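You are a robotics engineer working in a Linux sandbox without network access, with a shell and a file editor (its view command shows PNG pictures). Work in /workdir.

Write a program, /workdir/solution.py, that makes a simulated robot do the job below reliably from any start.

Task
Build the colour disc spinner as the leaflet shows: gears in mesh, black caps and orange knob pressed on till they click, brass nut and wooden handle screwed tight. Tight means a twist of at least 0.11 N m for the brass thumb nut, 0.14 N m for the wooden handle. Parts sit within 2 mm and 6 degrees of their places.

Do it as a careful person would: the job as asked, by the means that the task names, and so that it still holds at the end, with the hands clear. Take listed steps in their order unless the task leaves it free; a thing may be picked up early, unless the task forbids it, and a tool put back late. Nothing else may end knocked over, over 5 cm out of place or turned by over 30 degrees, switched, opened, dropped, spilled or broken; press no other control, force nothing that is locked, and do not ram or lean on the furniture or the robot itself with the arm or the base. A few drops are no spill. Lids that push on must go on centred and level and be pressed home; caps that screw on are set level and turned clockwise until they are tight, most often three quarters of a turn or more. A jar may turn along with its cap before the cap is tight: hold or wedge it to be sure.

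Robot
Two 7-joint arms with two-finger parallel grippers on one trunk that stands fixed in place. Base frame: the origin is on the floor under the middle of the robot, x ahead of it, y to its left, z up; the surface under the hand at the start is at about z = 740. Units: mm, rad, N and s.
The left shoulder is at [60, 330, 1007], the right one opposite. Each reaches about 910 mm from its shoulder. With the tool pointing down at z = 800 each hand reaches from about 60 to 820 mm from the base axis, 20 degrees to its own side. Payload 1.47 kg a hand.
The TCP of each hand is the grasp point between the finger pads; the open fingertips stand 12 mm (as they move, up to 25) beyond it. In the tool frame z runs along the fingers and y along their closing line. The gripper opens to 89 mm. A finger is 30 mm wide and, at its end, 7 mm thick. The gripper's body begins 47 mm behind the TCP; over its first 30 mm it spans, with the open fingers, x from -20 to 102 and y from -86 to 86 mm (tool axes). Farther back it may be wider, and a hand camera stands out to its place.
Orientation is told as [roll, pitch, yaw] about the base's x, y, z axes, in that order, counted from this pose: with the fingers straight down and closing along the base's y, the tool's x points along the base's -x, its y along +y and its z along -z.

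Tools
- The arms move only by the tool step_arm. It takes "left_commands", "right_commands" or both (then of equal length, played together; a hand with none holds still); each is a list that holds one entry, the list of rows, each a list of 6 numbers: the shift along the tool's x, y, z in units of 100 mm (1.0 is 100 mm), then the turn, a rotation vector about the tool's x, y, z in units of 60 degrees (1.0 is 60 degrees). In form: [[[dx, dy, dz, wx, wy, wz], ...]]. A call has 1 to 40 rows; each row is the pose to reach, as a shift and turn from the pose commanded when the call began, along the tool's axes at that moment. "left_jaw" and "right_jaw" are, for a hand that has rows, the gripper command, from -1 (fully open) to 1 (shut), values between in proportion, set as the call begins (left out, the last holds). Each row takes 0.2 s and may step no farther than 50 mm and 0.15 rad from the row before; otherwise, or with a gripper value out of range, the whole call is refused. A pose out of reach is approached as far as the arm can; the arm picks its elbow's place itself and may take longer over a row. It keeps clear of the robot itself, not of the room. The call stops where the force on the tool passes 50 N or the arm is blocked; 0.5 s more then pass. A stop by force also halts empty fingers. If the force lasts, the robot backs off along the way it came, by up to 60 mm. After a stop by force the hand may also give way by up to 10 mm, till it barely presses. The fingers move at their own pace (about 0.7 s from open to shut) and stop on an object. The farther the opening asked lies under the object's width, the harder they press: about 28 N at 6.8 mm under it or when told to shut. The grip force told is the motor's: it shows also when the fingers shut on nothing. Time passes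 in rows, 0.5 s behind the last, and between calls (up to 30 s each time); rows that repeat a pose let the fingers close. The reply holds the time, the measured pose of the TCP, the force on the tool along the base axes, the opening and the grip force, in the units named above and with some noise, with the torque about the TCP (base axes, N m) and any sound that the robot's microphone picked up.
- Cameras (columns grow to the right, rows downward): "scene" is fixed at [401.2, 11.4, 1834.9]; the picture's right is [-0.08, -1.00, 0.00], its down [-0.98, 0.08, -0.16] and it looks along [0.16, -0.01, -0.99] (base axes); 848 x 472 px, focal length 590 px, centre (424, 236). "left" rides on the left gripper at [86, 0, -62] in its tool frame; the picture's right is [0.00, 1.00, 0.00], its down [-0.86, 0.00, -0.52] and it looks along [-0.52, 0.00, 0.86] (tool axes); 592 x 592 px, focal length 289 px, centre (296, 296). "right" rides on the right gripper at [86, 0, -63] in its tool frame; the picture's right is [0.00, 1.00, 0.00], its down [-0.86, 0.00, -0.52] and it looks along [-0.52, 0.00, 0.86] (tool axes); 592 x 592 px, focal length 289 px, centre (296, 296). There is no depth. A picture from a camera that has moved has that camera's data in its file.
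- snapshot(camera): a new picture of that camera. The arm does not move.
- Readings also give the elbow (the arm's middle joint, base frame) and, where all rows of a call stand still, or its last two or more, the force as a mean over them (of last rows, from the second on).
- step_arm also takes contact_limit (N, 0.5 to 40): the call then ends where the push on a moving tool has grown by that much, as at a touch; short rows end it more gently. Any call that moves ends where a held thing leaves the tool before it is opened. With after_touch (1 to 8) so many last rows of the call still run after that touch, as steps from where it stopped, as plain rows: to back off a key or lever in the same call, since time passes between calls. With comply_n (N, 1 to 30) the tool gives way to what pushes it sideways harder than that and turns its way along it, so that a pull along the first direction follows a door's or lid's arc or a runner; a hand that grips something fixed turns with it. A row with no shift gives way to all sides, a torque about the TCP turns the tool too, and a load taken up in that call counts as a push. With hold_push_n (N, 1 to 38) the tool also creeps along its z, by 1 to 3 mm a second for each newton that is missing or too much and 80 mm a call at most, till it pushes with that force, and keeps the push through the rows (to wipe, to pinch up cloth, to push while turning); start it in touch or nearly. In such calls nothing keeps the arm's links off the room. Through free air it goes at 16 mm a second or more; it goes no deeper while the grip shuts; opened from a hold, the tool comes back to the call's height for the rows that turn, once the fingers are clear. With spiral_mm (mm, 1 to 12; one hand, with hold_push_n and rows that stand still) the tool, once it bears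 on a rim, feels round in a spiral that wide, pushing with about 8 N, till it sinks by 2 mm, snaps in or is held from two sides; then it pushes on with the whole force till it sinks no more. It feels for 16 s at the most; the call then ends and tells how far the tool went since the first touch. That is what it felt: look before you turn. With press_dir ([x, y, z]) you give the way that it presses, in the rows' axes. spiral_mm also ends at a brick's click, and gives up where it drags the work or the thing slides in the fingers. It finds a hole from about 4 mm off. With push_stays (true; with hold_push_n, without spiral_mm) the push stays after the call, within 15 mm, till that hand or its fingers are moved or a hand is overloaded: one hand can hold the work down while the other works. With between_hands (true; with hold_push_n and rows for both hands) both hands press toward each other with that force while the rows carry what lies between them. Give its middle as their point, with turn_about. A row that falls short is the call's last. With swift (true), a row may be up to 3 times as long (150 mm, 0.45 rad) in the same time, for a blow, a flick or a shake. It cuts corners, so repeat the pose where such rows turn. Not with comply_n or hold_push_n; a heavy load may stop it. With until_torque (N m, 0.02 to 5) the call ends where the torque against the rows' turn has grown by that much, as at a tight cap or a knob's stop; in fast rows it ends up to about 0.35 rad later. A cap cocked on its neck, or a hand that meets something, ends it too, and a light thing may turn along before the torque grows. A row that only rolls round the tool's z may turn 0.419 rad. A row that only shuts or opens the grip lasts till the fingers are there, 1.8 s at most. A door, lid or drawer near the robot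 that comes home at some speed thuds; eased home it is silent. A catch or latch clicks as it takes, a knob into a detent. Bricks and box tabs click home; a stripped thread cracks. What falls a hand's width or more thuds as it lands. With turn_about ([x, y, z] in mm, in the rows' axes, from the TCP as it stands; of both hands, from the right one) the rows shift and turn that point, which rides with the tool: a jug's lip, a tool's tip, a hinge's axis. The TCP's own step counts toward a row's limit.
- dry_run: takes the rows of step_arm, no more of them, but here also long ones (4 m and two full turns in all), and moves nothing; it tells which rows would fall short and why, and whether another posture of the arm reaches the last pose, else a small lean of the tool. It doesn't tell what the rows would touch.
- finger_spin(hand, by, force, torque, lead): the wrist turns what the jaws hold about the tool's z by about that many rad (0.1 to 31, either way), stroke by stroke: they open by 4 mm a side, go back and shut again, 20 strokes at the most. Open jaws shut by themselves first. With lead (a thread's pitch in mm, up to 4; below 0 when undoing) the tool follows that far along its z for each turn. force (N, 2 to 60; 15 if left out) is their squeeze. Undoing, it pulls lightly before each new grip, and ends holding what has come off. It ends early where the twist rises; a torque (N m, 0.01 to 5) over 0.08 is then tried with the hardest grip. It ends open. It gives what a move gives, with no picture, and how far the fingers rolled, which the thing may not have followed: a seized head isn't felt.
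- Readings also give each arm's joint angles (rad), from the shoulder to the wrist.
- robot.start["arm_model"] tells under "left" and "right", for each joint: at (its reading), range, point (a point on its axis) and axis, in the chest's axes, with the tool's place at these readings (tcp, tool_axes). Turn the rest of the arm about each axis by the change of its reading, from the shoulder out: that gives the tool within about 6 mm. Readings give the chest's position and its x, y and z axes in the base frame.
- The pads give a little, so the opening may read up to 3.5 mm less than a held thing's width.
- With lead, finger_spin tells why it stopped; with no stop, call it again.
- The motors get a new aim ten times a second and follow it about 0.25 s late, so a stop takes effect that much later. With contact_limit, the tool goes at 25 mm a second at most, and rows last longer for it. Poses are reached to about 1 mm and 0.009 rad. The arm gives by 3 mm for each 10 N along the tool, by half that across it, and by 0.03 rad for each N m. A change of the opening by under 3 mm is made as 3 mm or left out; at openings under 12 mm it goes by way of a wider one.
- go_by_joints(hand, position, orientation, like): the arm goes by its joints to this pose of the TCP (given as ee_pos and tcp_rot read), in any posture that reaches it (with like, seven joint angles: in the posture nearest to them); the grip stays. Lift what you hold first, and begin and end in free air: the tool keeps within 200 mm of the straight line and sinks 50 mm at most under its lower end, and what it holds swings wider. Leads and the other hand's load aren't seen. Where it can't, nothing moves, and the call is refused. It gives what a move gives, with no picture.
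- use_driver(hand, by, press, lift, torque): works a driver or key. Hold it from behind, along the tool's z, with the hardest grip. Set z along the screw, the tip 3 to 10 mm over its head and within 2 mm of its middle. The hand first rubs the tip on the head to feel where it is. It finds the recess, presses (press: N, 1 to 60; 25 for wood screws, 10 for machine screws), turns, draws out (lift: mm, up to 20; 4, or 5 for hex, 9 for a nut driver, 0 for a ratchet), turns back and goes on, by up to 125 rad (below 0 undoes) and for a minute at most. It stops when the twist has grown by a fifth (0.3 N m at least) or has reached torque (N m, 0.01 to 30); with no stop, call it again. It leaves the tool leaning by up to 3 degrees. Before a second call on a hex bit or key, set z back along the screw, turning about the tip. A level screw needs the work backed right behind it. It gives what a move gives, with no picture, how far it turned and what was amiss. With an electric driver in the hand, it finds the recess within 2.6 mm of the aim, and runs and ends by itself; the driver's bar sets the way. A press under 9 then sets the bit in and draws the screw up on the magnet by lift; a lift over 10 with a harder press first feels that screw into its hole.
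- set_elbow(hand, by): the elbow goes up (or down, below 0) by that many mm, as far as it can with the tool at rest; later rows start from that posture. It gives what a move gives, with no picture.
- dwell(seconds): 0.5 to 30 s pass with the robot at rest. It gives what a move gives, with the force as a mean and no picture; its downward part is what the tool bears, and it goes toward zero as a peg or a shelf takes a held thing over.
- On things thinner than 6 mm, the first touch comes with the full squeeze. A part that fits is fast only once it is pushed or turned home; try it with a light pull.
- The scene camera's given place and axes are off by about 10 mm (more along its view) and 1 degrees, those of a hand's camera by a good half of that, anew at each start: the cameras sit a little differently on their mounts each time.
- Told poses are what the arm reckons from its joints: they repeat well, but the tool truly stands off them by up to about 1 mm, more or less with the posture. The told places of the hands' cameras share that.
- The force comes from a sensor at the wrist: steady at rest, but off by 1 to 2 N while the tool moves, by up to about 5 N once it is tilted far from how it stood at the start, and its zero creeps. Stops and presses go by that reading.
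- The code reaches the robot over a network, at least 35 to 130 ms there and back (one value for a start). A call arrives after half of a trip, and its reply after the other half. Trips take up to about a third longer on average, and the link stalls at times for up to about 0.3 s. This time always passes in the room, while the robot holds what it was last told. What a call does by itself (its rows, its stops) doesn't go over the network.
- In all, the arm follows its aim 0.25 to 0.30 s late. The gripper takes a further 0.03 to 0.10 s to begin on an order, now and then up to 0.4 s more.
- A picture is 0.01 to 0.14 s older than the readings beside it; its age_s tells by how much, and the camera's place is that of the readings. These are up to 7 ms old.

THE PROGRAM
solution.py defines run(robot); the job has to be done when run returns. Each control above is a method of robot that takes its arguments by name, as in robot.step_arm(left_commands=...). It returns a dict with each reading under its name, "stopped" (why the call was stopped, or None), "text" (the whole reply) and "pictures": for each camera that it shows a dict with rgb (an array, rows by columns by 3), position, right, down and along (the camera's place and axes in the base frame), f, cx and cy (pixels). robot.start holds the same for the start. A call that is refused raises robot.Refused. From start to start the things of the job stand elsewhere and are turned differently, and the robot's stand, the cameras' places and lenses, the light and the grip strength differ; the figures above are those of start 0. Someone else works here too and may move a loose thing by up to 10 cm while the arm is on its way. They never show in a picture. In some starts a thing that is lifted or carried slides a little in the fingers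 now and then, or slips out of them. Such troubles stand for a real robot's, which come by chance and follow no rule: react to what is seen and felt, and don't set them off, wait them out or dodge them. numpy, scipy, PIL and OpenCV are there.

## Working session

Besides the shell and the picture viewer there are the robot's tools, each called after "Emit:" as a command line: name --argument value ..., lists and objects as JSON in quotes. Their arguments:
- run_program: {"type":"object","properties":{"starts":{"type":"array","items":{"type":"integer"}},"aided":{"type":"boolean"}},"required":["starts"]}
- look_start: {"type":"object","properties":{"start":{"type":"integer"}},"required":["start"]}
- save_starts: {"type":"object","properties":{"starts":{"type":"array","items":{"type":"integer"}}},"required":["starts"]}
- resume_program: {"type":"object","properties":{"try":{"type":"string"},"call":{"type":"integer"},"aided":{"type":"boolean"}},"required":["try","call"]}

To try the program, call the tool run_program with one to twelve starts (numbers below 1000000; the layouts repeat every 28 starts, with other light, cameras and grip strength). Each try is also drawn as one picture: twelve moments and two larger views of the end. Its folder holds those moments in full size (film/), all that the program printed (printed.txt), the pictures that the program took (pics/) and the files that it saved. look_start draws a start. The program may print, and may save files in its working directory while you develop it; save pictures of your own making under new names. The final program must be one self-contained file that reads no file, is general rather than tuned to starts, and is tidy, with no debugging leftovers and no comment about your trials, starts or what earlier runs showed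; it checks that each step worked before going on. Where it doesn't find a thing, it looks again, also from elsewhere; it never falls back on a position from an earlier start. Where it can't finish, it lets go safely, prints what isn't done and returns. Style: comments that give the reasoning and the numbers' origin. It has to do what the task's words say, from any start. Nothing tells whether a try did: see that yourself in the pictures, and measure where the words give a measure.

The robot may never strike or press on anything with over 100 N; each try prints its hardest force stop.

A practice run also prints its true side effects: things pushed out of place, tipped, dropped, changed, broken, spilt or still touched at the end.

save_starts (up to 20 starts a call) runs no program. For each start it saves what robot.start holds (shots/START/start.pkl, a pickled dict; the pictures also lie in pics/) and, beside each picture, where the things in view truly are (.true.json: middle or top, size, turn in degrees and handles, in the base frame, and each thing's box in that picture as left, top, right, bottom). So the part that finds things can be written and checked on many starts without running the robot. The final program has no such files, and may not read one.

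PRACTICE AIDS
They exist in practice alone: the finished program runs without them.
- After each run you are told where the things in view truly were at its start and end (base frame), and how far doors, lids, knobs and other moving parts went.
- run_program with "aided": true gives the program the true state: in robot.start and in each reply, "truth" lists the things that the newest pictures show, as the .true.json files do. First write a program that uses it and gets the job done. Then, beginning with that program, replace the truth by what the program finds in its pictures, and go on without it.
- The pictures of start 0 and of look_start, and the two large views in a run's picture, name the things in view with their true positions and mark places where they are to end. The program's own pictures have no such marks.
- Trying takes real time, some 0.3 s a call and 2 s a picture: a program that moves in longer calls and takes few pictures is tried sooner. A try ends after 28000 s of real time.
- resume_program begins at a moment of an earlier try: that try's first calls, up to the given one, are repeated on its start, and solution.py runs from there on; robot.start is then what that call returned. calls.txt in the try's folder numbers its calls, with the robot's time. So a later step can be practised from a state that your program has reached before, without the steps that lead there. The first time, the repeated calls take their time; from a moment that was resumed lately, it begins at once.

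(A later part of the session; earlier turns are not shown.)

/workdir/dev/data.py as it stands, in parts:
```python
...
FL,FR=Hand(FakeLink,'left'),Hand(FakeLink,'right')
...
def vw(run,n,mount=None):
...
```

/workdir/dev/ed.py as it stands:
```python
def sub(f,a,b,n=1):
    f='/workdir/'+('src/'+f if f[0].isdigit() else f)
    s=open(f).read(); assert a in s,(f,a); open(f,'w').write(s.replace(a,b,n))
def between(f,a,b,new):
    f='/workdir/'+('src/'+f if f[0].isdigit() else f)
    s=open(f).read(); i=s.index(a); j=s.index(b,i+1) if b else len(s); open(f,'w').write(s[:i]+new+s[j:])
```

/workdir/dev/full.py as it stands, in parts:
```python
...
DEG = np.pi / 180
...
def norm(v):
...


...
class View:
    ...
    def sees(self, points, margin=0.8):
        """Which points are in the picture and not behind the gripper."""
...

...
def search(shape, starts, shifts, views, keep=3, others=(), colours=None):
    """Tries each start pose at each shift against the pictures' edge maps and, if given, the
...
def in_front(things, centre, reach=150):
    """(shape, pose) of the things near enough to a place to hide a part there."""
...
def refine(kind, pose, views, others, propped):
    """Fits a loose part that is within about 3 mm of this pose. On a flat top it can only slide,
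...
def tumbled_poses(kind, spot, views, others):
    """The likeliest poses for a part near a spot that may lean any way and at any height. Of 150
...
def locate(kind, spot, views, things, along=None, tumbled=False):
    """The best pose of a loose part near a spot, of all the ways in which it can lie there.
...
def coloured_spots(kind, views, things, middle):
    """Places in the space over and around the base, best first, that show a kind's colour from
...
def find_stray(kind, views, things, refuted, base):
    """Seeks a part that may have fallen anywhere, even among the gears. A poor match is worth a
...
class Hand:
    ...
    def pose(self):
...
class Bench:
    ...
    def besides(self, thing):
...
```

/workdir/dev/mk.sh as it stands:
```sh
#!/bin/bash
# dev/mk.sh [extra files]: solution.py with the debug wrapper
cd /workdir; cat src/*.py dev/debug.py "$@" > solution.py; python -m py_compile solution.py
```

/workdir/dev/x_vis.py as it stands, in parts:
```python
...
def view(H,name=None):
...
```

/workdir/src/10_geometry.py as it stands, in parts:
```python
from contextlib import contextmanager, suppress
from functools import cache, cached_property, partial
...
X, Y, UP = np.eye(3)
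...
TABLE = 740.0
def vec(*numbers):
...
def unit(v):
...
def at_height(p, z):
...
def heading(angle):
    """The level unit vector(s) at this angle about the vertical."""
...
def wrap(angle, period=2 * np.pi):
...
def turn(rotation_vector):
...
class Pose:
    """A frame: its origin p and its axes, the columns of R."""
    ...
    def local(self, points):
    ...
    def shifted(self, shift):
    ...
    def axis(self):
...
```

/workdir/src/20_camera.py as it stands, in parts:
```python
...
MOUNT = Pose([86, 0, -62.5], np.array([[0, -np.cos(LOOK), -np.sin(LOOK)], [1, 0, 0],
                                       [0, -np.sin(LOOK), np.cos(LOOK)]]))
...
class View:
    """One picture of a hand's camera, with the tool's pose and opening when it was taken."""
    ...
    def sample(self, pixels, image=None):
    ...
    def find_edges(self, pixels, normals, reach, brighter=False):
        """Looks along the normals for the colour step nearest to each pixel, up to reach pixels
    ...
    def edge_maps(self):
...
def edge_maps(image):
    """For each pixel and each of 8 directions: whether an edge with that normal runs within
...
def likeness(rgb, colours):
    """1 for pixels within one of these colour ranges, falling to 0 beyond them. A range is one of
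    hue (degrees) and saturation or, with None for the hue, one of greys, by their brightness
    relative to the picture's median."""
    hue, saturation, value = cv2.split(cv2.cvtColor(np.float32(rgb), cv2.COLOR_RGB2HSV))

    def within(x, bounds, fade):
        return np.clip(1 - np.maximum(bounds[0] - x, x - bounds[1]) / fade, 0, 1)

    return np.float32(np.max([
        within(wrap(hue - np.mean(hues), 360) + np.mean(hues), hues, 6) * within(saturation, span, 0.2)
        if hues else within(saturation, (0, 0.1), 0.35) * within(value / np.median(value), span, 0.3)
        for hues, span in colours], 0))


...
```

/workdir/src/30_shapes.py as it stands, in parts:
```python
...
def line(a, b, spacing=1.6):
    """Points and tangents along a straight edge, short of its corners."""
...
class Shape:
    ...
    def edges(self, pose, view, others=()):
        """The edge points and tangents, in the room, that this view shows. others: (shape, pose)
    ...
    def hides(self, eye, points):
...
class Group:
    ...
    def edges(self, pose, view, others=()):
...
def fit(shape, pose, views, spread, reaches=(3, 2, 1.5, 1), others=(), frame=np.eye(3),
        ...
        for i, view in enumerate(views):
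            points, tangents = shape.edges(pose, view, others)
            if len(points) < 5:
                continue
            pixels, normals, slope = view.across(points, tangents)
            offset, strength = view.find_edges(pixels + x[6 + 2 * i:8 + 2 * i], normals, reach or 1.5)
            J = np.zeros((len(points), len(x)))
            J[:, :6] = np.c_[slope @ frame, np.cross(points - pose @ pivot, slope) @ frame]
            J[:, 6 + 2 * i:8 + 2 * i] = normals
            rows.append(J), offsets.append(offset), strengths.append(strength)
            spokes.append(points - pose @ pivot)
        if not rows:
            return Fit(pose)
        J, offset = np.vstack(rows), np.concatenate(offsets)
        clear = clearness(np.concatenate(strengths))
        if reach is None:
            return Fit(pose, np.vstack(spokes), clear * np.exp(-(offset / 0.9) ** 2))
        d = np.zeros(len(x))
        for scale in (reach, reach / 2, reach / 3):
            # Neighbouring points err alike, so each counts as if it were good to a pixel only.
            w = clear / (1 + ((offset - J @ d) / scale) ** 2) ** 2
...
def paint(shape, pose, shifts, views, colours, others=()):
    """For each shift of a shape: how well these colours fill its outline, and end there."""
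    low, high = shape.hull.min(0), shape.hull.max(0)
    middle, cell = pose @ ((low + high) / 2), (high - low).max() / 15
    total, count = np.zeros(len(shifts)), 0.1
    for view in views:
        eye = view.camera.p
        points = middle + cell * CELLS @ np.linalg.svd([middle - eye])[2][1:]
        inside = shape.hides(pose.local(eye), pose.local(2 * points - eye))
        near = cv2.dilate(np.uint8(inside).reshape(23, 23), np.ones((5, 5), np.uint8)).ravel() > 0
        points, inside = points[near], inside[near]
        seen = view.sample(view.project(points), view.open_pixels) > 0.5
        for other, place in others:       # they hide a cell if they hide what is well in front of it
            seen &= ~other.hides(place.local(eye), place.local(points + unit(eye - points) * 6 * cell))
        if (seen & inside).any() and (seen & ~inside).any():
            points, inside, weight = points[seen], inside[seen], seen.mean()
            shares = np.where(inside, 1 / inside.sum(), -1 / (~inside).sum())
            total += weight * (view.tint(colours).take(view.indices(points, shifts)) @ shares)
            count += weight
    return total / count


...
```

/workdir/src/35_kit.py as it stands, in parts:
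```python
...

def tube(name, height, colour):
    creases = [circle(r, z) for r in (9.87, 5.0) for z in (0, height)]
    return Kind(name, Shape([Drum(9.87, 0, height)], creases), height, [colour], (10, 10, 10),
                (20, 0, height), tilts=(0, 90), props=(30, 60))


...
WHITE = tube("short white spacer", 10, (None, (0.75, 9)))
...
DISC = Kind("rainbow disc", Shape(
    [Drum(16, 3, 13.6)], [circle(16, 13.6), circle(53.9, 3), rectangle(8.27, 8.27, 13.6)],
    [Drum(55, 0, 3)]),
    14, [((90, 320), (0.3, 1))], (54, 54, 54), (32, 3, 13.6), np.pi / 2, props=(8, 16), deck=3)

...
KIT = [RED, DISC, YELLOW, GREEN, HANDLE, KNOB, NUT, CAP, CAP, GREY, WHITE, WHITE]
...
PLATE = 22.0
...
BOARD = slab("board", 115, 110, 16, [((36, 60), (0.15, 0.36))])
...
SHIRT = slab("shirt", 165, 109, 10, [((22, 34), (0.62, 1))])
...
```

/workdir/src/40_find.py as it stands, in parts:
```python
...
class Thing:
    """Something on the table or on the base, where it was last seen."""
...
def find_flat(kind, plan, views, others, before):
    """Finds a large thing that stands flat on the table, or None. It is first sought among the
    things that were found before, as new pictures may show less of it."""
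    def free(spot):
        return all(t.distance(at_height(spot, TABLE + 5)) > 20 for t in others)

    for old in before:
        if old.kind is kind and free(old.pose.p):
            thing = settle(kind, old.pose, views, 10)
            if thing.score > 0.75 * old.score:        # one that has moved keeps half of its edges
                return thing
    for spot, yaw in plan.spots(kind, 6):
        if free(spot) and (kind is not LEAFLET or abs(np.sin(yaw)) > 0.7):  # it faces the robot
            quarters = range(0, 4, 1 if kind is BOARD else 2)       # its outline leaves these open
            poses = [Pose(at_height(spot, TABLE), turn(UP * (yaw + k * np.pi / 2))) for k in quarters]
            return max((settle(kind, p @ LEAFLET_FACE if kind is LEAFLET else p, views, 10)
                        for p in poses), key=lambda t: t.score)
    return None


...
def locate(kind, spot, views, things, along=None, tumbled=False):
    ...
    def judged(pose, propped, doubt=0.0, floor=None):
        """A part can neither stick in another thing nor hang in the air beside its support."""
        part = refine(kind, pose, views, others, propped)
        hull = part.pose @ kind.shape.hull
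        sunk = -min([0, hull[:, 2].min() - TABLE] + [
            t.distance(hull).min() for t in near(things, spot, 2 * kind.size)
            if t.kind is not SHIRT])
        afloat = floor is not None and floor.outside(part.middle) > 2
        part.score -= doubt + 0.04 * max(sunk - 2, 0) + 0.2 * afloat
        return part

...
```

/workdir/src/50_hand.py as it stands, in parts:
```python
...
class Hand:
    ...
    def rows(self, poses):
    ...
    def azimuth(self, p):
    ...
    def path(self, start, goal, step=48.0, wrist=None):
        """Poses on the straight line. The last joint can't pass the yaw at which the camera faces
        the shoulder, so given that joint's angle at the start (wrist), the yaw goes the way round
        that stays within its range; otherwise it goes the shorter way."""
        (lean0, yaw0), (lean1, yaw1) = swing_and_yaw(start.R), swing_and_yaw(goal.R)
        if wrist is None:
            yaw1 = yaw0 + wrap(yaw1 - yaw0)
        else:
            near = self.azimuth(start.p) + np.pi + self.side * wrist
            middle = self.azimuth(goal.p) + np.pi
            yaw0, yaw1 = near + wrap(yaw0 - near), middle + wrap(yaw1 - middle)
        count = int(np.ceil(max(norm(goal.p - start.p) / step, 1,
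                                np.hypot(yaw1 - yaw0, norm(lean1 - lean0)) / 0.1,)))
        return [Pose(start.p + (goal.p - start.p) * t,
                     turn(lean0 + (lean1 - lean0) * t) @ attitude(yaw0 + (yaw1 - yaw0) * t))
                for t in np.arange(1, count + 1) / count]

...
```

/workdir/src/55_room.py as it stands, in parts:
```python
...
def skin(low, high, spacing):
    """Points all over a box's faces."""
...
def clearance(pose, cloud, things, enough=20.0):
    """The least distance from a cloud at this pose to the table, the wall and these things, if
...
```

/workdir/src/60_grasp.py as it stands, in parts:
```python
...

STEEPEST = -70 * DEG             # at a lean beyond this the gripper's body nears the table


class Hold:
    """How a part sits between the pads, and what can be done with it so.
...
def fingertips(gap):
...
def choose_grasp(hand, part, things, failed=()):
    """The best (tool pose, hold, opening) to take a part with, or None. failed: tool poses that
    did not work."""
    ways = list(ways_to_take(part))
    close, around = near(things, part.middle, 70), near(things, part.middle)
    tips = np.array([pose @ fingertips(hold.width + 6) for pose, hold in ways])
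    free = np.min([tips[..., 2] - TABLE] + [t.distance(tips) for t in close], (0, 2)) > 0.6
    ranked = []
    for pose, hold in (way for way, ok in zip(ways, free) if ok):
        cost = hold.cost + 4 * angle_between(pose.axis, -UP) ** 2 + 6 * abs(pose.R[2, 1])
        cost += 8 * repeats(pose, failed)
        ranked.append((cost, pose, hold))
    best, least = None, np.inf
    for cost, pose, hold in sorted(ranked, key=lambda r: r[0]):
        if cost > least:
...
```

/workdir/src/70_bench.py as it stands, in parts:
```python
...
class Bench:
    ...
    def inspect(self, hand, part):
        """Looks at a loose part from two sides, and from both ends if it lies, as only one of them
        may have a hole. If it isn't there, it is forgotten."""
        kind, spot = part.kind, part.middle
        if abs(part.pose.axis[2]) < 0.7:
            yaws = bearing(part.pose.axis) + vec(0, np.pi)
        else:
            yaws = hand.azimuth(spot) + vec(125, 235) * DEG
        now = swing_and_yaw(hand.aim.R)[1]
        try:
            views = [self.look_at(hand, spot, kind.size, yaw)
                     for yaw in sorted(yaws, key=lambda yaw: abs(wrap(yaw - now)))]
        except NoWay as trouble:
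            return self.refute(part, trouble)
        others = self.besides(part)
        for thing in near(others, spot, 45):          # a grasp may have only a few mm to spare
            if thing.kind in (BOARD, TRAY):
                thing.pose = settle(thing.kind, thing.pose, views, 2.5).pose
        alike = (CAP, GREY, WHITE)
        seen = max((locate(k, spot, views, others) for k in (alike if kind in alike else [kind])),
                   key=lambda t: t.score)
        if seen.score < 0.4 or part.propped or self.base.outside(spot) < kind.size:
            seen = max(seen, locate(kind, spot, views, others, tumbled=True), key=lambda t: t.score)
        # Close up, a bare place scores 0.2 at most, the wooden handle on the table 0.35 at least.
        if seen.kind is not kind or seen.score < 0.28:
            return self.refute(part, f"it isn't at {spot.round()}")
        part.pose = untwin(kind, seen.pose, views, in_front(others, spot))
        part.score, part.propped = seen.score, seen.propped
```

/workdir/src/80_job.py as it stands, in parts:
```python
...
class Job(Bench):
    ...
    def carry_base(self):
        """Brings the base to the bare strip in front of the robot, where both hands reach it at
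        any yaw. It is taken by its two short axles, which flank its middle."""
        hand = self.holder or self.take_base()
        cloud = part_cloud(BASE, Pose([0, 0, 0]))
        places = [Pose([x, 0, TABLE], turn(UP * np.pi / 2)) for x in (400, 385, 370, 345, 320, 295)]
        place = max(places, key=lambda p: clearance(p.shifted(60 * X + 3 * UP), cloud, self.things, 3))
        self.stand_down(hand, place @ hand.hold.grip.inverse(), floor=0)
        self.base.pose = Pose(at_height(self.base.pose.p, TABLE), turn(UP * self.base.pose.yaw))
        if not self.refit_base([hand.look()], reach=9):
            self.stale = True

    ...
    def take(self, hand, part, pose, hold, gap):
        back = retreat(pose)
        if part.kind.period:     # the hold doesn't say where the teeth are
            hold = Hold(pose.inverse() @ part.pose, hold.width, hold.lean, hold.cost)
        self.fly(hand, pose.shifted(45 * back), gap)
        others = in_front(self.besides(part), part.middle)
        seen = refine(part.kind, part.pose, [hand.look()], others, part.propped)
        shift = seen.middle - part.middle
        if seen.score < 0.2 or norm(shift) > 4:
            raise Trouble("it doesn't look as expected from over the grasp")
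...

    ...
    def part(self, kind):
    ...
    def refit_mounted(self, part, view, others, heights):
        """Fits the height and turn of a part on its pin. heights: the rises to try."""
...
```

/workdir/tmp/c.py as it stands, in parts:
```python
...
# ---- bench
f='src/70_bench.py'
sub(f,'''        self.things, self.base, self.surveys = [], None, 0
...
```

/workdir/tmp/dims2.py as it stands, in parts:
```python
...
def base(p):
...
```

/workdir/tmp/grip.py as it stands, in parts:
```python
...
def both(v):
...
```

```bash
cd /workdir; cat > tmp/e.py <<'E'
from ed import *
sub('35_kit.py','''    14, [((90, 320), (0.3, 1))], (54, 54, 54), (32, 3, 13.6), np.pi / 2, props=(8, 16), deck=3)''','''    14, [((90, 208), (0.3, 1)), ((236, 320), (0.3, 1)), ((208, 236), (0.58, 1))],  # not the base's
    (54, 54, 54), (32, 3, 13.6), np.pi / 2, props=(8, 16), deck=3)''')
E
dev/py tmp/e.py; cat > tmp/tb.py <<'E'
from data import *
run='026_start11'
for a in (0,21,42):
  V=[vw(run,n) for n in range(a,a+19)]; v=V[-1]
  T=[t for t in v.things if t.kind is not DISC]; base=T[0]
  spot=coloured_spots(WHITE,V,T,base.pose.p)[0]; print(spot)
  vs=sorted((v for v in V if v.sees(spot[None],-5)[0]),key=lambda v:norm(v.camera.p-spot))[:4]
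  O=in_front(T,spot,84)
  for P in tumbled_poses(DISC,spot,vs,O):
    t=refine(DISC,P,vs,O,True); print(P@DISC.middle,round(P.tilt/DEG),t.middle,round(t.pose.tilt/DEG),round(t.score,2))
  f=find_stray(DISC,V,T,[],base)[0]; print('stray',f.middle,f.score)
  V2=[vw(run,n) for n in (a+19,a+20)]
  f=locate(DISC,f.middle,V2,T,tumbled=True); print('close',f.middle,f.score)
E
dev/py tmp/tb.py
```

```text
[359.61  28.54 830.58]
[335.31  48.79 798.18] 129 [335.31  48.79 798.18] 129 0.18
[343.41  50.81 806.28] 134 [343.47  50.75 806.44] 133 0.41
[353.53  22.46 822.48] 34 [354.05  21.78 822.41] 29 0.53
[341.38  52.84 810.33] 136 [343.54  52.55 808.49] 125 0.25
stray [354.05  21.78 822.41] 0.4816901369474073
close [358.88  30.62 786.74] 0.11005892842055504
[359.66  27.96 830.69]
[357.63  44.16 798.29] 131 [357.62  44.51 798.16] 131 0.2
[335.36  42.14 798.29] 129 [335.36  42.14 798.29] 129 0.18
[359.66  44.16 806.39] 128 [360.28  44.86 806.22] 123 0.36
[367.76  36.06 804.37] 127 [368.8   36.58 805.51] 123 0.33
stray [348.5   52.73 808.44] 0.27277207298617323
close [354.03  22.93 821.84] 0.4160610679519989
[359.38  28.91 830.4 ]
[335.08  43.08 806.1 ] 128 [335.08  43.08 806.1 ] 128 0.17
[351.28  43.08 804.07] 125 [350.61  43.53 803.3 ] 125 0.42
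[355.33  22.83 822.3 ] 34 [354.28  21.88 822.42] 30 0.54
[357.36  37.01 804.07] 135 [356.11  38.8  802.98] 129 0.38
stray [354.28  21.88 822.42] 0.48749988670142447
close [354.79  23.01 816.88] 0.2404650556303704
```

```bash
cd /workdir; cat > tmp/e.py <<'E'
from ed import *
sub('35_kit.py','''    14, [((90, 208), (0.3, 1)), ((236, 320), (0.3, 1)), ((208, 236), (0.58, 1))],  # not the base's
    (54, 54, 54),''','''    14, RAINBOW, (54, 54, 54),''')
sub('35_kit.py','''

def tube(''','''# The disc's sectors, but for the orange that is the table's and the pale blue that is the base's.
RAINBOW = [((90, 208), (0.3, 1)), ((208, 236), (0.58, 1)), ((236, 362), (0.3, 1)),
           ((49, 60), (0.5, 1))]


def tube(''')
E
dev/py tmp/e.py; dev/py tmp/tb.py
```

```text
[359.61  28.54 830.58]
[335.31  36.64 798.18] 127 [335.31  36.64 798.18] 127 0.14
[353.53  22.46 822.48] 33 [354.12  21.78 822.43] 30 0.56
[353.53  22.46 822.48] 33 [354.12  21.78 822.43] 30 0.56
[345.43  16.39 824.5 ] 139 [343.74  15.44 825.62] 150 0.09
stray [354.11  21.77 822.41] 0.5094022473210486
close [354.4   22.57 821.66] 0.4921021774113045
[359.66  27.96 830.69]
[365.73  40.11 798.29] 126 [365.87  41.35 798.33] 121 0.34
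[369.78  32.01 802.34] 127 [371.31  32.45 802.41] 121 0.31
[335.36  36.06 798.29] 127 [335.36  36.06 798.29] 127 0.15
[353.58  21.89 822.59] 26 [354.27  21.97 821.99] 30 0.54
stray [354.27  21.97 821.98] 0.4938115147790744
close [354.04  22.28 822.36] 0.5183653280257395
[359.38  28.91 830.4 ]
[353.31  22.83 822.3 ] 29 [354.25  21.86 822.39] 29 0.57
[353.31  22.83 822.3 ] 29 [354.25  21.86 822.39] 29 0.57
[345.21  14.73 822.3 ] 139 [343.23  14.46 823.43] 149 0.1
[355.33  22.83 822.3 ] 34 [354.28  21.88 822.42] 30 0.57
stray [354.25  21.86 822.39] 0.5167398705853856
close [357.91  19.44 816.71] 0.31601510356582496
```

```bash
cd /workdir; cat > tmp/sc.py <<'E'
import glob,re,collections,numpy as np
S=collections.defaultdict(list);F=[]
for f in glob.glob('/workdir/runs/02[1-9]_*/log.txt')+glob.glob('/workdir/runs/03*/log.txt'):
    for l in open(f):
        m=re.search(r'-> inspect ([a-z ]+) \[.* s=([\d.]+)( propped)?\| true d=\[([^\]]*)\]',l)
        if m:
            d=np.linalg.norm([float(x) for x in m.group(4).split()])
            (S[m.group(1)] if d<3 else F).append(float(m.group(2)) if d<3 else (f.split('/')[3],m.group(1),m.group(2),round(d,1)))
for k,v in S.items(): print(k,len(v),sorted(v)[:8])
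print(F)
E
python tmp/sc.py; cat tmp/sv.py | head -30; (T=570 dev/py tmp/sv.py | tail -40)
```

```text
wooden handle 81 [0.32, 0.35, 0.35, 0.36, 0.37, 0.37, 0.37, 0.38]
tall grey spacer 46 [0.46, 0.49, 0.51, 0.51, 0.51, 0.52, 0.53, 0.53]
short white spacer 102 [0.41, 0.41, 0.41, 0.42, 0.44, 0.45, 0.45, 0.45]
yellow double gear 44 [0.67, 0.72, 0.75, 0.77, 0.77, 0.78, 0.78, 0.79]
green pinion 45 [0.61, 0.62, 0.63, 0.64, 0.64, 0.65, 0.65, 0.65]
red crank gear 38 [0.8, 0.81, 0.81, 0.81, 0.82, 0.82, 0.82, 0.82]
black cap 80 [0.47, 0.48, 0.49, 0.5, 0.5, 0.5, 0.51, 0.51]
orange knob 107 [0.44, 0.45, 0.45, 0.45, 0.45, 0.45, 0.45, 0.45]
rainbow disc 33 [0.4, 0.44, 0.46, 0.6, 0.6, 0.62, 0.64, 0.65]
brass nut 36 [0.42, 0.43, 0.49, 0.5, 0.53, 0.54, 0.55, 0.55]
[('024_start11', 'rainbow disc', '0.32', np.float64(92.1)), ('024_start12', 'yellow double gear', '0.63', np.float64(22.3)), ('024_start12', 'yellow double gear', '0.73', np.float64(8.7)), ('024_start12', 'yellow double gear', '0.61', np.float64(22.4)), ('024_start12', 'yellow double gear', '0.72', np.float64(9.0)), ('024_start12', 'yellow double gear', '0.68', np.float64(8.3)), ('022_start6', 'wooden handle', '0.39', np.float64(4.9)), ('024_start3', 'brass nut', '0.34', np.float64(9.3)), ('024_start3', 'brass nut', '0.35', np.float64(8.2)), ('021_start6', 'wooden handle', '0.31', np.float64(242.3)), ('021_start6', 'wooden handle', '0.34', np.float64(255.3)), ('021_start6', 'wooden handle', '0.36', np.float64(258.2)), ('021_start6', 'wooden handle', '0.35', np.float64(271.4)), ('021_start6', 'wooden handle', '0.35', np.float64(258.2)), ('021_start6', 'wooden handle', '0.36', np.float64(263.4)), ('021_start6', 'wooden handle', '0.34', np.float64(271.2)), ('021_start6', 'wooden handle', '0.35', np.float64(274.6)), ('021_start6',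 'wooden handle', '0.35', np.float64(268.5)), ('026_start11', 'rainbow disc', '0.33', np.float64(93.0))]
from data import *
def one(k):
    V=survey(k); W=furn(k); t0=time.process_time()
    P=find_parts(list(KIT),V,W,[])
    bad=[f'{t.kind.name} s={t.score:.2f} err {err(k,t)[0]:.0f} tilt {err(k,t)[1]:.0f}' for t in P if err(k,t)[0]>7 or abs(err(k,t)[1])>20]
    miss=list(KIT)
    for t in P: miss.remove(t.kind)
    h=[t for t in P if t.kind is HANDLE]
    return f'{k} {time.process_time()-t0:.0f}s handle {h and round(h[0].score,2)} min {min(t.score for t in P):.2f} miss {[m.name for m in miss]} {bad}'
pmap(one,range(28))
0 23s handle 0.66 min 0.46 miss [] []
1 17s handle 0.58 min 0.55 miss [] []
2 22s handle 0.63 min 0.51 miss [] []
3 18s handle 0.61 min 0.53 miss [] []
4 26s handle 0.51 min 0.50 miss [] []
5 29s handle 0.48 min 0.45 miss [] []
6 16s handle 0.54 min 0.49 miss [] []
7 18s handle 0.46 min 0.46 miss [] []
8 19s handle 0.54 min 0.46 miss [] []
9 26s handle 0.67 min 0.50 miss [] []
10 12s handle 0.55 min 0.55 miss [] []
11 12s handle 0.68 min 0.47 miss [] []
12 18s handle 0.67 min 0.59 miss [] []
13 11s handle 0.66 min 0.57 miss [] []
14 19s handle 0.58 min 0.55 miss [] []
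15 13s handle 0.54 min 0.51 miss [] []
16 19s handle 0.57 min 0.56 miss [] []
17 15s handle 0.64 min 0.58 miss [] []
18 11s handle 0.56 min 0.56 miss [] []
19 16s handle 0.65 min 0.56 miss [] []
20 20s handle 0.6 min 0.49 miss [] []
21 24s handle 0.44 min 0.44 miss [] []
22 25s handle 0.43 min 0.43 miss [] []
23 18s handle 0.71 min 0.57 miss [] []
24 16s handle 0.66 min 0.56 miss [] []
25 19s handle 0.5 min 0.47 miss [] []
26 19s handle 0.7 min 0.54 miss [] []
27 17s handle 0.64 min 0.48 miss [] []
```

```bash
cd /workdir; cat > tmp/e.py <<'E'
from ed import *
sub('70_bench.py','''        # Close up, a bare place scores 0.2 at most, the wooden handle on the table 0.35 at least.
        if seen.kind is not kind or seen.score < 0.28:''','''        # Close up, a bare place scores about 0.2, the handle on the table's wood 0.32 or more and
        # other parts 0.4 or more. A round of the spinner can pass for a third of a wheel.
        if seen.kind is not kind or seen.score < (0.35 if kind.deck else 0.28):''')
E
dev/py tmp/e.py; W=220 dev/lg 024_start3 | awk '/=========== brass/{f=1} f' | grep -v "^        " | head -30; grep "view .* inspect" runs/024_start3/log.txt | tail -8
```

```text
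[1551.9 #736] attempt =========== brass nut on the long axle
[1551.9 #736] inspect brass nut [ 581.32 -337.16  763.1 ] tilt 0 az 50 yaw 0.0 s=0.63
[1562.6 #741]   -> inspect brass nut [ 582.08 -337.12  763.71] tilt 0 az -5 yaw -0.0 s=0.70| true d=[ 0.08 -0.12  0.71] tilt 0 yaw -101.0 foot 756.0 cpu 0.8
[1562.6 #741] take right [ 582.18 -337.13  783.37] off-vertical 0 grip [ 0.    0.   27.17] slant [ 0.  0. -1.] lean None cost 2.3 gap 40
[1578.9 #751] survey 
[1613.5 #780]   -> survey 
[1613.5 #780] inspect brass nut [410.98  84.51 824.69] tilt 9 az -17 yaw 0.0 s=0.41 propped
[1656.0 #786]   -> inspect brass nut [410.    84.59 835.06] tilt 90 az 30 yaw -59.5 s=0.34| true d=[-2.    0.59  9.06] tilt 9 yaw -60.0 foot 816.0 cpu 3.6
[1656.0 #786] take left [422.91  92.18 852.17] off-vertical 15 grip [-17.28   0.    22.35] slant [ 0.97  0.   -0.26] lean -70 cost 14.4 gap 40
[1671.2 #792]   !! take the fingers shut to 0 mm instead of 26 mm
[1672.4 #793] inspect brass nut [410.    84.59 835.06] tilt 90 az 30 yaw -59.5 s=0.34
[1681.8 #798]   -> inspect brass nut [412.03  84.02 829.83] tilt 0 az -6 yaw -0.0 s=0.35| true d=[-4.97 -2.98  5.83] tilt 11 yaw -35.0 foot 814.0 cpu 3.6
[1681.8 #798] take left [412.09  84.01 849.49] off-vertical 0 grip [ 0.    0.   27.17] slant [ 0.  0. -1.] lean None cost 2.3 gap 40
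[1699.2 #805] aim_at yaw 144 grip [-0.28  0.   26.88] [0. 0.] 180.0 pin [369.12  79.43 845.87]
[1701.5 #807]   !! aim_at it has slid by 8 mm in the fingers
[1702.5 #808] stage {}
[1712.7 #812] inspect brass nut [369.57 259.2  746.73] tilt 0 az -10 yaw 80.0 s=0.35
[1719.8 #816]   -> inspect brass nut [369.09 255.29 747.56] tilt 0 az -27 yaw 0.0 s=0.56| true d=[0.09 0.29 0.56] tilt 0 yaw -136.0 foot 740.0 cpu 0.4
[1719.8 #816] take left [369.23 255.22 767.23] off-vertical 0 grip [ 0.    0.   27.17] slant [ 0.  0. -1.] lean None cost 2.3 gap 40
[1730.1 #822] aim_at yaw 120 grip [ 0.03  0.   27.44] [0. 0.] 180.0 pin [369.12  79.43 845.87]
[1732.8 #824]   -> aim_at grip [ 0.06  0.12 27.48] [-0.  0.] -180.0 pin [367.3   80.66 845.67] base yaw 89.38| true d=[-0.39  0.03 -0.27] tilt 0 yaw -165.0 foot 859.0 cpu 0.3
[1735.0 #826] slide_on to 835.0
[1736.6 #827]   -> slide_on underside [367.21  80.41 841.03] above 6.0 cpu 0.0
[1893.6 #832] confirm fast True
[1895.2 #834]   -> refit_mounted brass nut d=[-0.04 -0.15  1.5 ] yaw 119.3->119.3 s=0.58 | true d=[ 0.96  0.26 -0.67] tilt 0 yaw -165.0 foot 835.0 cpu 0.0
[1900.1 #836]   -> refit_mounted brass nut d=[ 0.31  0.01 -0.82] yaw 120.2->120.2 s=0.61 | true d=[-0.36 -0.77 -0.37] tilt 0 yaw -165.0 foot 835.0 cpu 0.0
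[1917.4 #842] end
[1557.6 #739]       view 230 inspect
[1562.6 #741]       view 231 inspect
[1651.0 #784]       view 247 inspect
[1656.0 #786]       view 248 inspect
[1673.8 #795]       view 250 inspect
[1681.8 #798]       view 251 inspect
[1714.8 #814]       view 254 inspect
[1719.8 #816]       view 255 inspect
```

```bash
cd /workdir; sed -n 203,275p src/20_camera.py; awk 'length>100{print FILENAME":"FNR": "$0}' src/*.py; python -m pyflakes --version 2>/dev/null; ls src
```

```text
def white_balance(pictures):
    """Gains that undo a camera's colour cast: they give the table top, which fills most of these
    pictures, the ratio of red, green and blue that it has on average over many cameras."""
    rgb = np.float32(np.vstack([p["rgb"][::4, ::4] for p in pictures]))
    wood = rgb[(likeness(rgb, [((20, 32), (0.35, 0.55))]) > 0.5) & (rgb.max(2) < 250)]
    return np.float32(vec(1.35, 1, 0.72) / np.median(wood / wood[:, 1:2], 0))


def finger_edges(gap):
    """Straight edges of the dark fingers that stand against the room in the hand's own picture,
    in the tool frame: points, tangents and the directions away from the finger."""
    end, y = pad_end(gap), gap / 2
    lines = [((-14.92, y, end - 30), (-14.92, y, end - 7), (-1, -1, 0), 24),    # pad, far side
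             ((-8, y, end - 0.05), (8, y, end - 0.05), (0, -1, 1), 16),         # pad, end
             ((14, y + 3, end + 0.51), (14, y + 5.3, end + 0.51), (1, 0, 1), 6),   # metal, end
             ((16, y + 6.61, end - 13), (16, y + 6.61, end - 6), (1, 1, 0), 10)]   # metal, outside
    if gap < 50:                 # the camera then looks at the finger's outer face instead
        lines.pop()
    rows = [np.r_[np.add(a, np.subtract(b, a) * t), unit(np.subtract(b, a)), out]
            for a, b, out, count in lines for t in np.linspace(0, 1, count)]
    both = np.r_[rows, rows * np.tile([1, -1, 1], 3)]
    return both[:, :3], both[:, 3:6], both[:, 6:]


def calibrate(series):
    """Finds where a hand's camera really sits from its pictures of its own fingers. The told
    mount can be off by over 10 mm. Errors that remain vanish at the fingertips, where it counts.
    series: lists of (picture, tool, opening), each of one opening; its pictures are averaged to
    even out the room."""
    views = []
    for shots in series:
        same = [(p, g) for p, _, g in shots]
        picture = dict(same[0][0], rgb=np.mean([p["rgb"] for p, _ in same], 0))
        views.append(View(picture, Pose([0, 0, 0]), np.mean([g for _, g in same]), MOUNT))

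    def outward(view):
        points, tangents, out = finger_edges(view.gap)
        pixels, normals, slope = view.across(points, tangents)
        sign = np.sign((slope * out).sum(1))[:, None]
        return points, pixels, normals * sign, slope * sign

    best = np.zeros(3)
    for span, step in ((24, 1.5), (1.5, 0.5)):        # coarse to fine over the camera's place
        shifts = best + grid([span] * 3, step)
        score = np.zeros(len(shifts))
        for view in views:
            points, _, normals, _ = outward(view)
            grey = cv2.GaussianBlur(np.log(view.rgb.mean(2) + 20), (0, 0), step)
            for point, normal in zip(points[::3], normals[::3] * step * 1.3):
                pixels = view.project(point - shifts)
                rise = view.sample(pixels + normal, grey) - view.sample(pixels - normal, grey)
                score += np.minimum(rise, 0.5)
        best = shifts[np.argmax(score)]
    # Unknowns: shift, turn, and how far blur makes the bright side creep over an edge (pixels).
    mount, x = MOUNT.shifted(best), np.zeros(7)
    stiffness = np.diag(1 / vec(10, 10, 10, 0.006, 0.006, 0.006, 0.2) ** 2)
    for reach in (3, 2, 2, 1.5, 1.5):
        H, g = stiffness.copy(), -stiffness @ x
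        for view in views:
            view.camera = mount
            points, pixels, normals, slope = outward(view)
            offset, strength = view.find_edges(pixels, normals, reach, brighter=True)
            offset -= x[6]
            J = np.c_[-slope, -np.cross(points - mount.p, slope), np.ones(len(points))]
            w = (strength > 3) / (0.4 ** 2 + (offset / reach * 1.5) ** 2)
            H, g = H + J.T @ (J * w[:, None]), g + J.T @ (w * offset)
        d = np.linalg.solve(H, g)
        mount, x = mount.shifted(d[:3]).turned(d[3:6]), x + d
    return mount
src/20_camera.py:198:         within(wrap(hue - np.mean(hues), 360) + np.mean(hues), hues, 6) * within(saturation, span, 0.2)
src/20_camera.py:199:         if hues else within(saturation, (0, 0.1), 0.35) * within(value / np.median(value), span, 0.3)
src/30_shapes.py:119:             offset, strength = view.find_edges(pixels + x[6 + 2 * i:8 + 2 * i], normals, reach or 1.5)
src/30_shapes.py:156:         for other, place in others:       # they hide a cell if they hide what is well in front of it
src/30_shapes.py:157:             seen &= ~other.hides(place.local(eye), place.local(points + unit(eye - points) * 6 * cell))
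src/35_kit.py:83:     62, [((95, 140), (0.35, 1))], (18, 18, 18), (26, 8, 47.5), np.pi / 6, (0, 100.5), (20, 75, 90, 115))
src/35_kit.py:115:     [], [line((-210, 0, 0), (210, 0, 0), 6)] + [line((x, 0, 0), (x, 150, 0), 6) for x in (-210, 210)],
src/40_find.py:24:                 self.edges[window] += edge_maps(view.sample(pixels)) * cv2.erode(seen, None)[..., None]
src/40_find.py:59:         peaks = (best == ndimage.maximum_filter(best, int(2 * b / self.step) | 1)) & (self.on_table > 0)
src/40_find.py:109:             poses = [Pose(at_height(spot, TABLE), turn(UP * (yaw + k * np.pi / 2))) for k in quarters]
src/40_find.py:290:             seen = seen[~t.kind.shape.hides(t.pose.local(view.camera.p), t.pose.local(points[seen]))]
src/50_hand.py:112:         """The elbow's place shifts the last joint by up to 20 degrees, less with the arm stretched."""
src/55_room.py:30:         return [grip @ skin(vec(x, -60, 0), vec(x + 58, 60, PLATE), 10) for x in range(-145, 145, 58)]
src/55_room.py:65:     for rise, ends, detour in product((0, 25, 55, 100, 160, 230), ((up, over), (start, goal)), detours):
src/55_room.py:76:             return [p for a, b, w in legs for p in hand.path(a, b, 30 if w is None else 48, w) + [b]]
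src/60_grasp.py:23:             self.lean = np.clip(-np.arctan2(self.grip.axis[0], -self.grip.axis[2]), STEEPEST, 35 * DEG)
src/60_grasp.py:29:     topples = np.arctan2(kind.footprint[1], kind.height / 2)        # the tilt at which it falls over
src/60_grasp.py:84:         if within > 1 and (fingertips(kind.height) @ up).min() > middle @ up - kind.grip_width / 2 + 1:
src/60_grasp.py:85:             holds.append(Hold(Pose(middle - R @ kind.middle, R), kind.height, lean, 22 + 6 / min(within, 6)))
src/60_grasp.py:97:         spins = range(0, 360, 15) if standing else [s + r for s in (0, 180) for r in range(-30, 31, 15)]
src/80_job.py:94:         place = max(places, key=lambda p: clearance(p.shifted(60 * X + 3 * UP), cloud, self.things, 3))
src/80_job.py:462:             result = self.refit_mounted(part, view, in_front(self.besides(part), part.middle), rises)
10_geometry.py
20_camera.py
30_shapes.py
35_kit.py
40_find.py
50_hand.py
55_room.py
60_grasp.py
70_bench.py
80_job.py
```

```bash
cd /workdir; cat > tmp/e.py <<'E'
from ed import *
sub('10_geometry.py','from contextlib import','''"""Builds the colour disc spinner in the leaflet's order.

The hand cameras photograph the table, and the known shapes of the parts are fitted to the
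pictures' edges and colours. The base is brought within easy reach. Each part is then looked at
closely, taken (and stood up on the table first if it lies), and aimed at its pin from a picture
that shows both. It is felt onto the pin, pressed till it clicks or screwed till the wrist feels
the twist, and checked before the next step begins. What has slipped or been moved is sought anew.
"""

from contextlib import''')
sub('20_camera.py','''    return np.float32(np.max([
        within(wrap(hue - np.mean(hues), 360) + np.mean(hues), hues, 6) * within(saturation, span, 0.2)
        if hues else within(saturation, (0, 0.1), 0.35) * within(value / np.median(value), span, 0.3)
        for hues, span in colours], 0))
''','''    def match(hues, span):
        if hues is None:
            return within(saturation, (0, 0.1), 0.35) * within(value / np.median(value), span, 0.3)
        middle = sum(hues) / 2
        return within(wrap(hue - middle, 360) + middle, hues, 6) * within(saturation, span, 0.2)

    return np.float32(np.max([match(*colour) for colour in colours], 0))
''')
sub('20_camera.py','''    views = []
    for shots in series:
        same = [(p, g) for p, _, g in shots]
        picture = dict(same[0][0], rgb=np.mean([p["rgb"] for p, _ in same], 0))
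        views.append(View(picture, Pose([0, 0, 0]), np.mean([g for _, g in same]), MOUNT))
''','''    views = []
    for shots in series:
        pictures, _, gaps = zip(*shots)
        picture = dict(pictures[0], rgb=np.mean([p["rgb"] for p in pictures], 0))
        views.append(View(picture, Pose([0, 0, 0]), np.mean(gaps), MOUNT))
''')
sub('30_shapes.py','''            offset, strength = view.find_edges(pixels + x[6 + 2 * i:8 + 2 * i], normals, reach or 1.5)
''','''            own = slice(6 + 2 * i, 8 + 2 * i)
            offset, strength = view.find_edges(pixels + x[own], normals, reach or 1.5)
''')
sub('30_shapes.py','J[:, 6 + 2 * i:8 + 2 * i] = normals','J[:, own] = normals')
sub('30_shapes.py','''            rows.append(J), offsets.append(offset), strengths.append(strength)
''','''            rows.append(J)
            offsets.append(offset)
            strengths.append(strength)
''')
sub('30_shapes.py','''        near = cv2.dilate(np.uint8(inside).reshape(23, 23), np.ones((5, 5), np.uint8)).ravel() > 0
        points, inside = points[near], inside[near]
''','''        close = cv2.dilate(np.uint8(inside).reshape(23, 23), np.ones((5, 5), np.uint8)).ravel() > 0
        points, inside = points[close], inside[close]
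''')
sub('30_shapes.py','''        for other, place in others:       # they hide a cell if they hide what is well in front of it
            seen &= ~other.hides(place.local(eye), place.local(points + unit(eye - points) * 6 * cell))
''','''        ahead = points + unit(eye - points) * 6 * cell    # things beside the part don't hide it
        for other, place in others:
            seen &= ~other.hides(place.local(eye), place.local(ahead))
''')
sub('35_kit.py','''(26, 8, 47.5), np.pi / 6, (0, 100.5), (20, 75, 90, 115))''','''(26, 8, 47.5), np.pi / 6,
    (0, 100.5), (20, 75, 90, 115))''')
sub('35_kit.py','''    [], [line((-210, 0, 0), (210, 0, 0), 6)] + [line((x, 0, 0), (x, 150, 0), 6) for x in (-210, 210)],
''','''    [], [line((-210, 0, 0), (210, 0, 0), 6),
         *(line((x, 0, 0), (x, 150, 0), 6) for x in (-210, 210))],
''')
sub('40_find.py','''                self.edges[window] += edge_maps(view.sample(pixels)) * cv2.erode(seen, None)[..., None]
''','''                inner = cv2.erode(seen, None)[..., None]
                self.edges[window] += edge_maps(view.sample(pixels)) * inner
''')
sub('40_find.py','''        peaks = (best == ndimage.maximum_filter(best, int(2 * b / self.step) | 1)) & (self.on_table > 0)
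''','''        peaks = best == ndimage.maximum_filter(best, int(2 * b / self.step) | 1)
        peaks &= self.on_table > 0
''')
sub('40_find.py','''            quarters = range(0, 4, 1 if kind is BOARD else 2)       # its outline leaves these open
            poses = [Pose(at_height(spot, TABLE), turn(UP * (yaw + k * np.pi / 2))) for k in quarters]
''','''            turns = np.arange(0, 360, 90 if kind is BOARD else 180)   # the outline leaves them open
            poses = [Pose(at_height(spot, TABLE), turn(UP * (yaw + a * DEG))) for a in turns]
''')
sub('40_find.py','''            seen = seen[~t.kind.shape.hides(t.pose.local(view.camera.p), t.pose.local(points[seen]))]
''','''            eye = t.pose.local(view.camera.p)
            seen = seen[~t.kind.shape.hides(eye, t.pose.local(points[seen]))]
''')
sub('40_find.py','''        """A part can neither stick in another thing nor hang in the air beside its support."""''','''        """A part can't hang in the air beside its support, nor stick in another thing, but for
        the cloth, which gives, and the disc, which rocks on its square."""''')
sub('40_find.py','if t.kind is not SHIRT])','if t.kind not in (SHIRT, DISC)])')
sub('50_hand.py','''"""The elbow's place shifts the last joint by up to 20 degrees, less with the arm stretched."""''','''"""The elbow's place shifts the last joint by up to 20 degrees, less at a stretch."""''')
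sub('50_hand.py','norm(lean1 - lean0)) / 0.1,)))','norm(lean1 - lean0)) / 0.1)))')
sub('50_hand.py','''            near = self.azimuth(start.p) + np.pi + self.side * wrist
''','''            first = self.azimuth(start.p) + np.pi + self.side * wrist
''')
sub('50_hand.py','near + wrap(yaw0 - near), middle','first + wrap(yaw0 - first), middle')
sub('55_room.py','''        return [grip @ skin(vec(x, -60, 0), vec(x + 58, 60, PLATE), 10) for x in range(-145, 145, 58)]
''','''        return [grip @ skin(vec(x, -60, 0), vec(x + 58, 60, PLATE), 10)
                for x in range(-145, 145, 58)]
''')
sub('55_room.py','''    for rise, ends, detour in product((0, 25, 55, 100, 160, 230), ((up, over), (start, goal)), detours):
''','''    corners = (up, over), (start, goal)
    for rise, ends, detour in product((0, 25, 55, 100, 160, 230), corners, detours):
''')
sub('55_room.py','''            return [p for a, b, w in legs for p in hand.path(a, b, 30 if w is None else 48, w) + [b]]
''','''            return [p for a, b, w in legs
                    for p in hand.path(a, b, 30 if w is None else 48, w) + [b]]
''')
sub('60_grasp.py','''            self.lean = np.clip(-np.arctan2(self.grip.axis[0], -self.grip.axis[2]), STEEPEST, 35 * DEG)
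''','''            slant = np.arctan2(self.grip.axis[0], -self.grip.axis[2])
            self.lean = np.clip(-slant, *LEANS)
''')
sub('60_grasp.py','''STEEPEST = -70 * DEG             # at a lean beyond this the gripper's body nears the table
''','''LEANS = -70 * DEG, 35 * DEG      # beyond these, the gripper's body or the camera nears the table
''')
sub('60_grasp.py','STEEPEST, 35 * DEG)','*LEANS)')
sub('60_grasp.py','kind.height / 2)        # the tilt at which it falls over','kind.height / 2)    # the tilt at which it falls over')
sub('60_grasp.py','''        if within > 1 and (fingertips(kind.height) @ up).min() > middle @ up - kind.grip_width / 2 + 1:
            holds.append(Hold(Pose(middle - R @ kind.middle, R), kind.height, lean, 22 + 6 / min(within, 6)))
''','''        foot = middle @ up - kind.grip_width / 2
        if within > 1 and (fingertips(kind.height) @ up).min() > foot + 1:
            grip = Pose(middle - R @ kind.middle, R)
            holds.append(Hold(grip, kind.height, lean, 22 + 6 / min(within, 6)))
''')
sub('60_grasp.py','''        spins = range(0, 360, 15) if standing else [s + r for s in (0, 180) for r in range(-30, 31, 15)]
        for spin in spins:
''','''        for spin in range(0, 360, 15) if standing else [*range(-30, 31, 15), *range(150, 211, 15)]:
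''')
sub('60_grasp.py','''    tips = np.array([pose @ fingertips(hold.width + 6) for pose, hold in ways])
''','''    if not ways:
        return None
    tips = np.array([pose @ fingertips(hold.width + 6) for pose, hold in ways])
''')
sub('80_job.py','''        places = [Pose([x, 0, TABLE], turn(UP * np.pi / 2)) for x in (400, 385, 370, 345, 320, 295)]
        place = max(places, key=lambda p: clearance(p.shifted(60 * X + 3 * UP), cloud, self.things, 3))
''','''        # As far from the table's edge as leaves 60 mm for the fingers behind it.
        places = [Pose([x, 0, TABLE], turn(UP * np.pi / 2)) for x in (400, 385, 370, 345, 320, 295)]
        place = max(places, key=lambda p: clearance(p.shifted((60, 0, 3)), cloud, self.things, 3))
''')
sub('80_job.py','''            result = self.refit_mounted(part, view, in_front(self.besides(part), part.middle), rises)
''','''            others = in_front(self.besides(part), part.middle)
            result = self.refit_mounted(part, view, others, rises)
''')
E
dev/py tmp/e.py; awk 'length>100{print FILENAME":"FNR": "$0}' src/*.py; grep -n STEEPEST src/*.py
cat > tmp/rnd.py <<'E'
from data import *
rng=np.random.default_rng(0)
T=[t for t in vw('026_start11',0).things if not t.mounted]
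for K in dict.fromkeys(KIT):
    out=[]
    for tilt in range(0,181,15):
        R=turn(heading(rng.uniform(0,7))*tilt*DEG); P=Pose([370,260,TABLE-(K.shape.hull@R[2]).min()],R); f=Thing(K,P)
        g=choose_grasp(FL,f,T+[f]); out.append(f'{g[1].cost:.0f}' if g else '-')
    print(K.name,out,flush=True)
E
dev/py tmp/rnd.py
```

```text
red crank gear ['2', '2', '2', '4', '15', '15', '15', '-', '-', '-', '-', '-', '-']
rainbow disc ['3', '3', '3', '3', '15', '15', '16', '-', '-', '-', '-', '-', '-']
yellow double gear ['3', '3', '3', '3', '17', '17', '17', '17', '18', '18', '20', '24', '24']
green pinion ['-0', '-0', '-0', '-0', '11', '11', '11', '11', '13', '22', '23', '22', '23']
wooden handle ['-1', '-1', '-1', '-1', '11', '11', '11', '12', '12', '21', '21', '21', '21']
orange knob ['0', '0', '1', '1', '11', '13', '13', '13', '21', '21', '23', '23', '23']
brass nut ['2', '2', '3', '3', '15', '14', '14', '16', '22', '22', '22', '23', '24']
black cap ['3', '4', '4', '5', '15', '15', '16', '22', '22', '24', '23', '24', '25']
tall grey spacer ['1', '1', '1', '2', '12', '12', '14', '12', '12', '2', '1', '1', '1']
short white spacer ['3', '6', '6', '6', '16', '16', '16', '16', '16', '6', '6', '4', '3']
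```

```bash
cd /workdir; dev/mk.sh; cp -r src /workdir/tmp/src_v1
```

```text
(no output)
```

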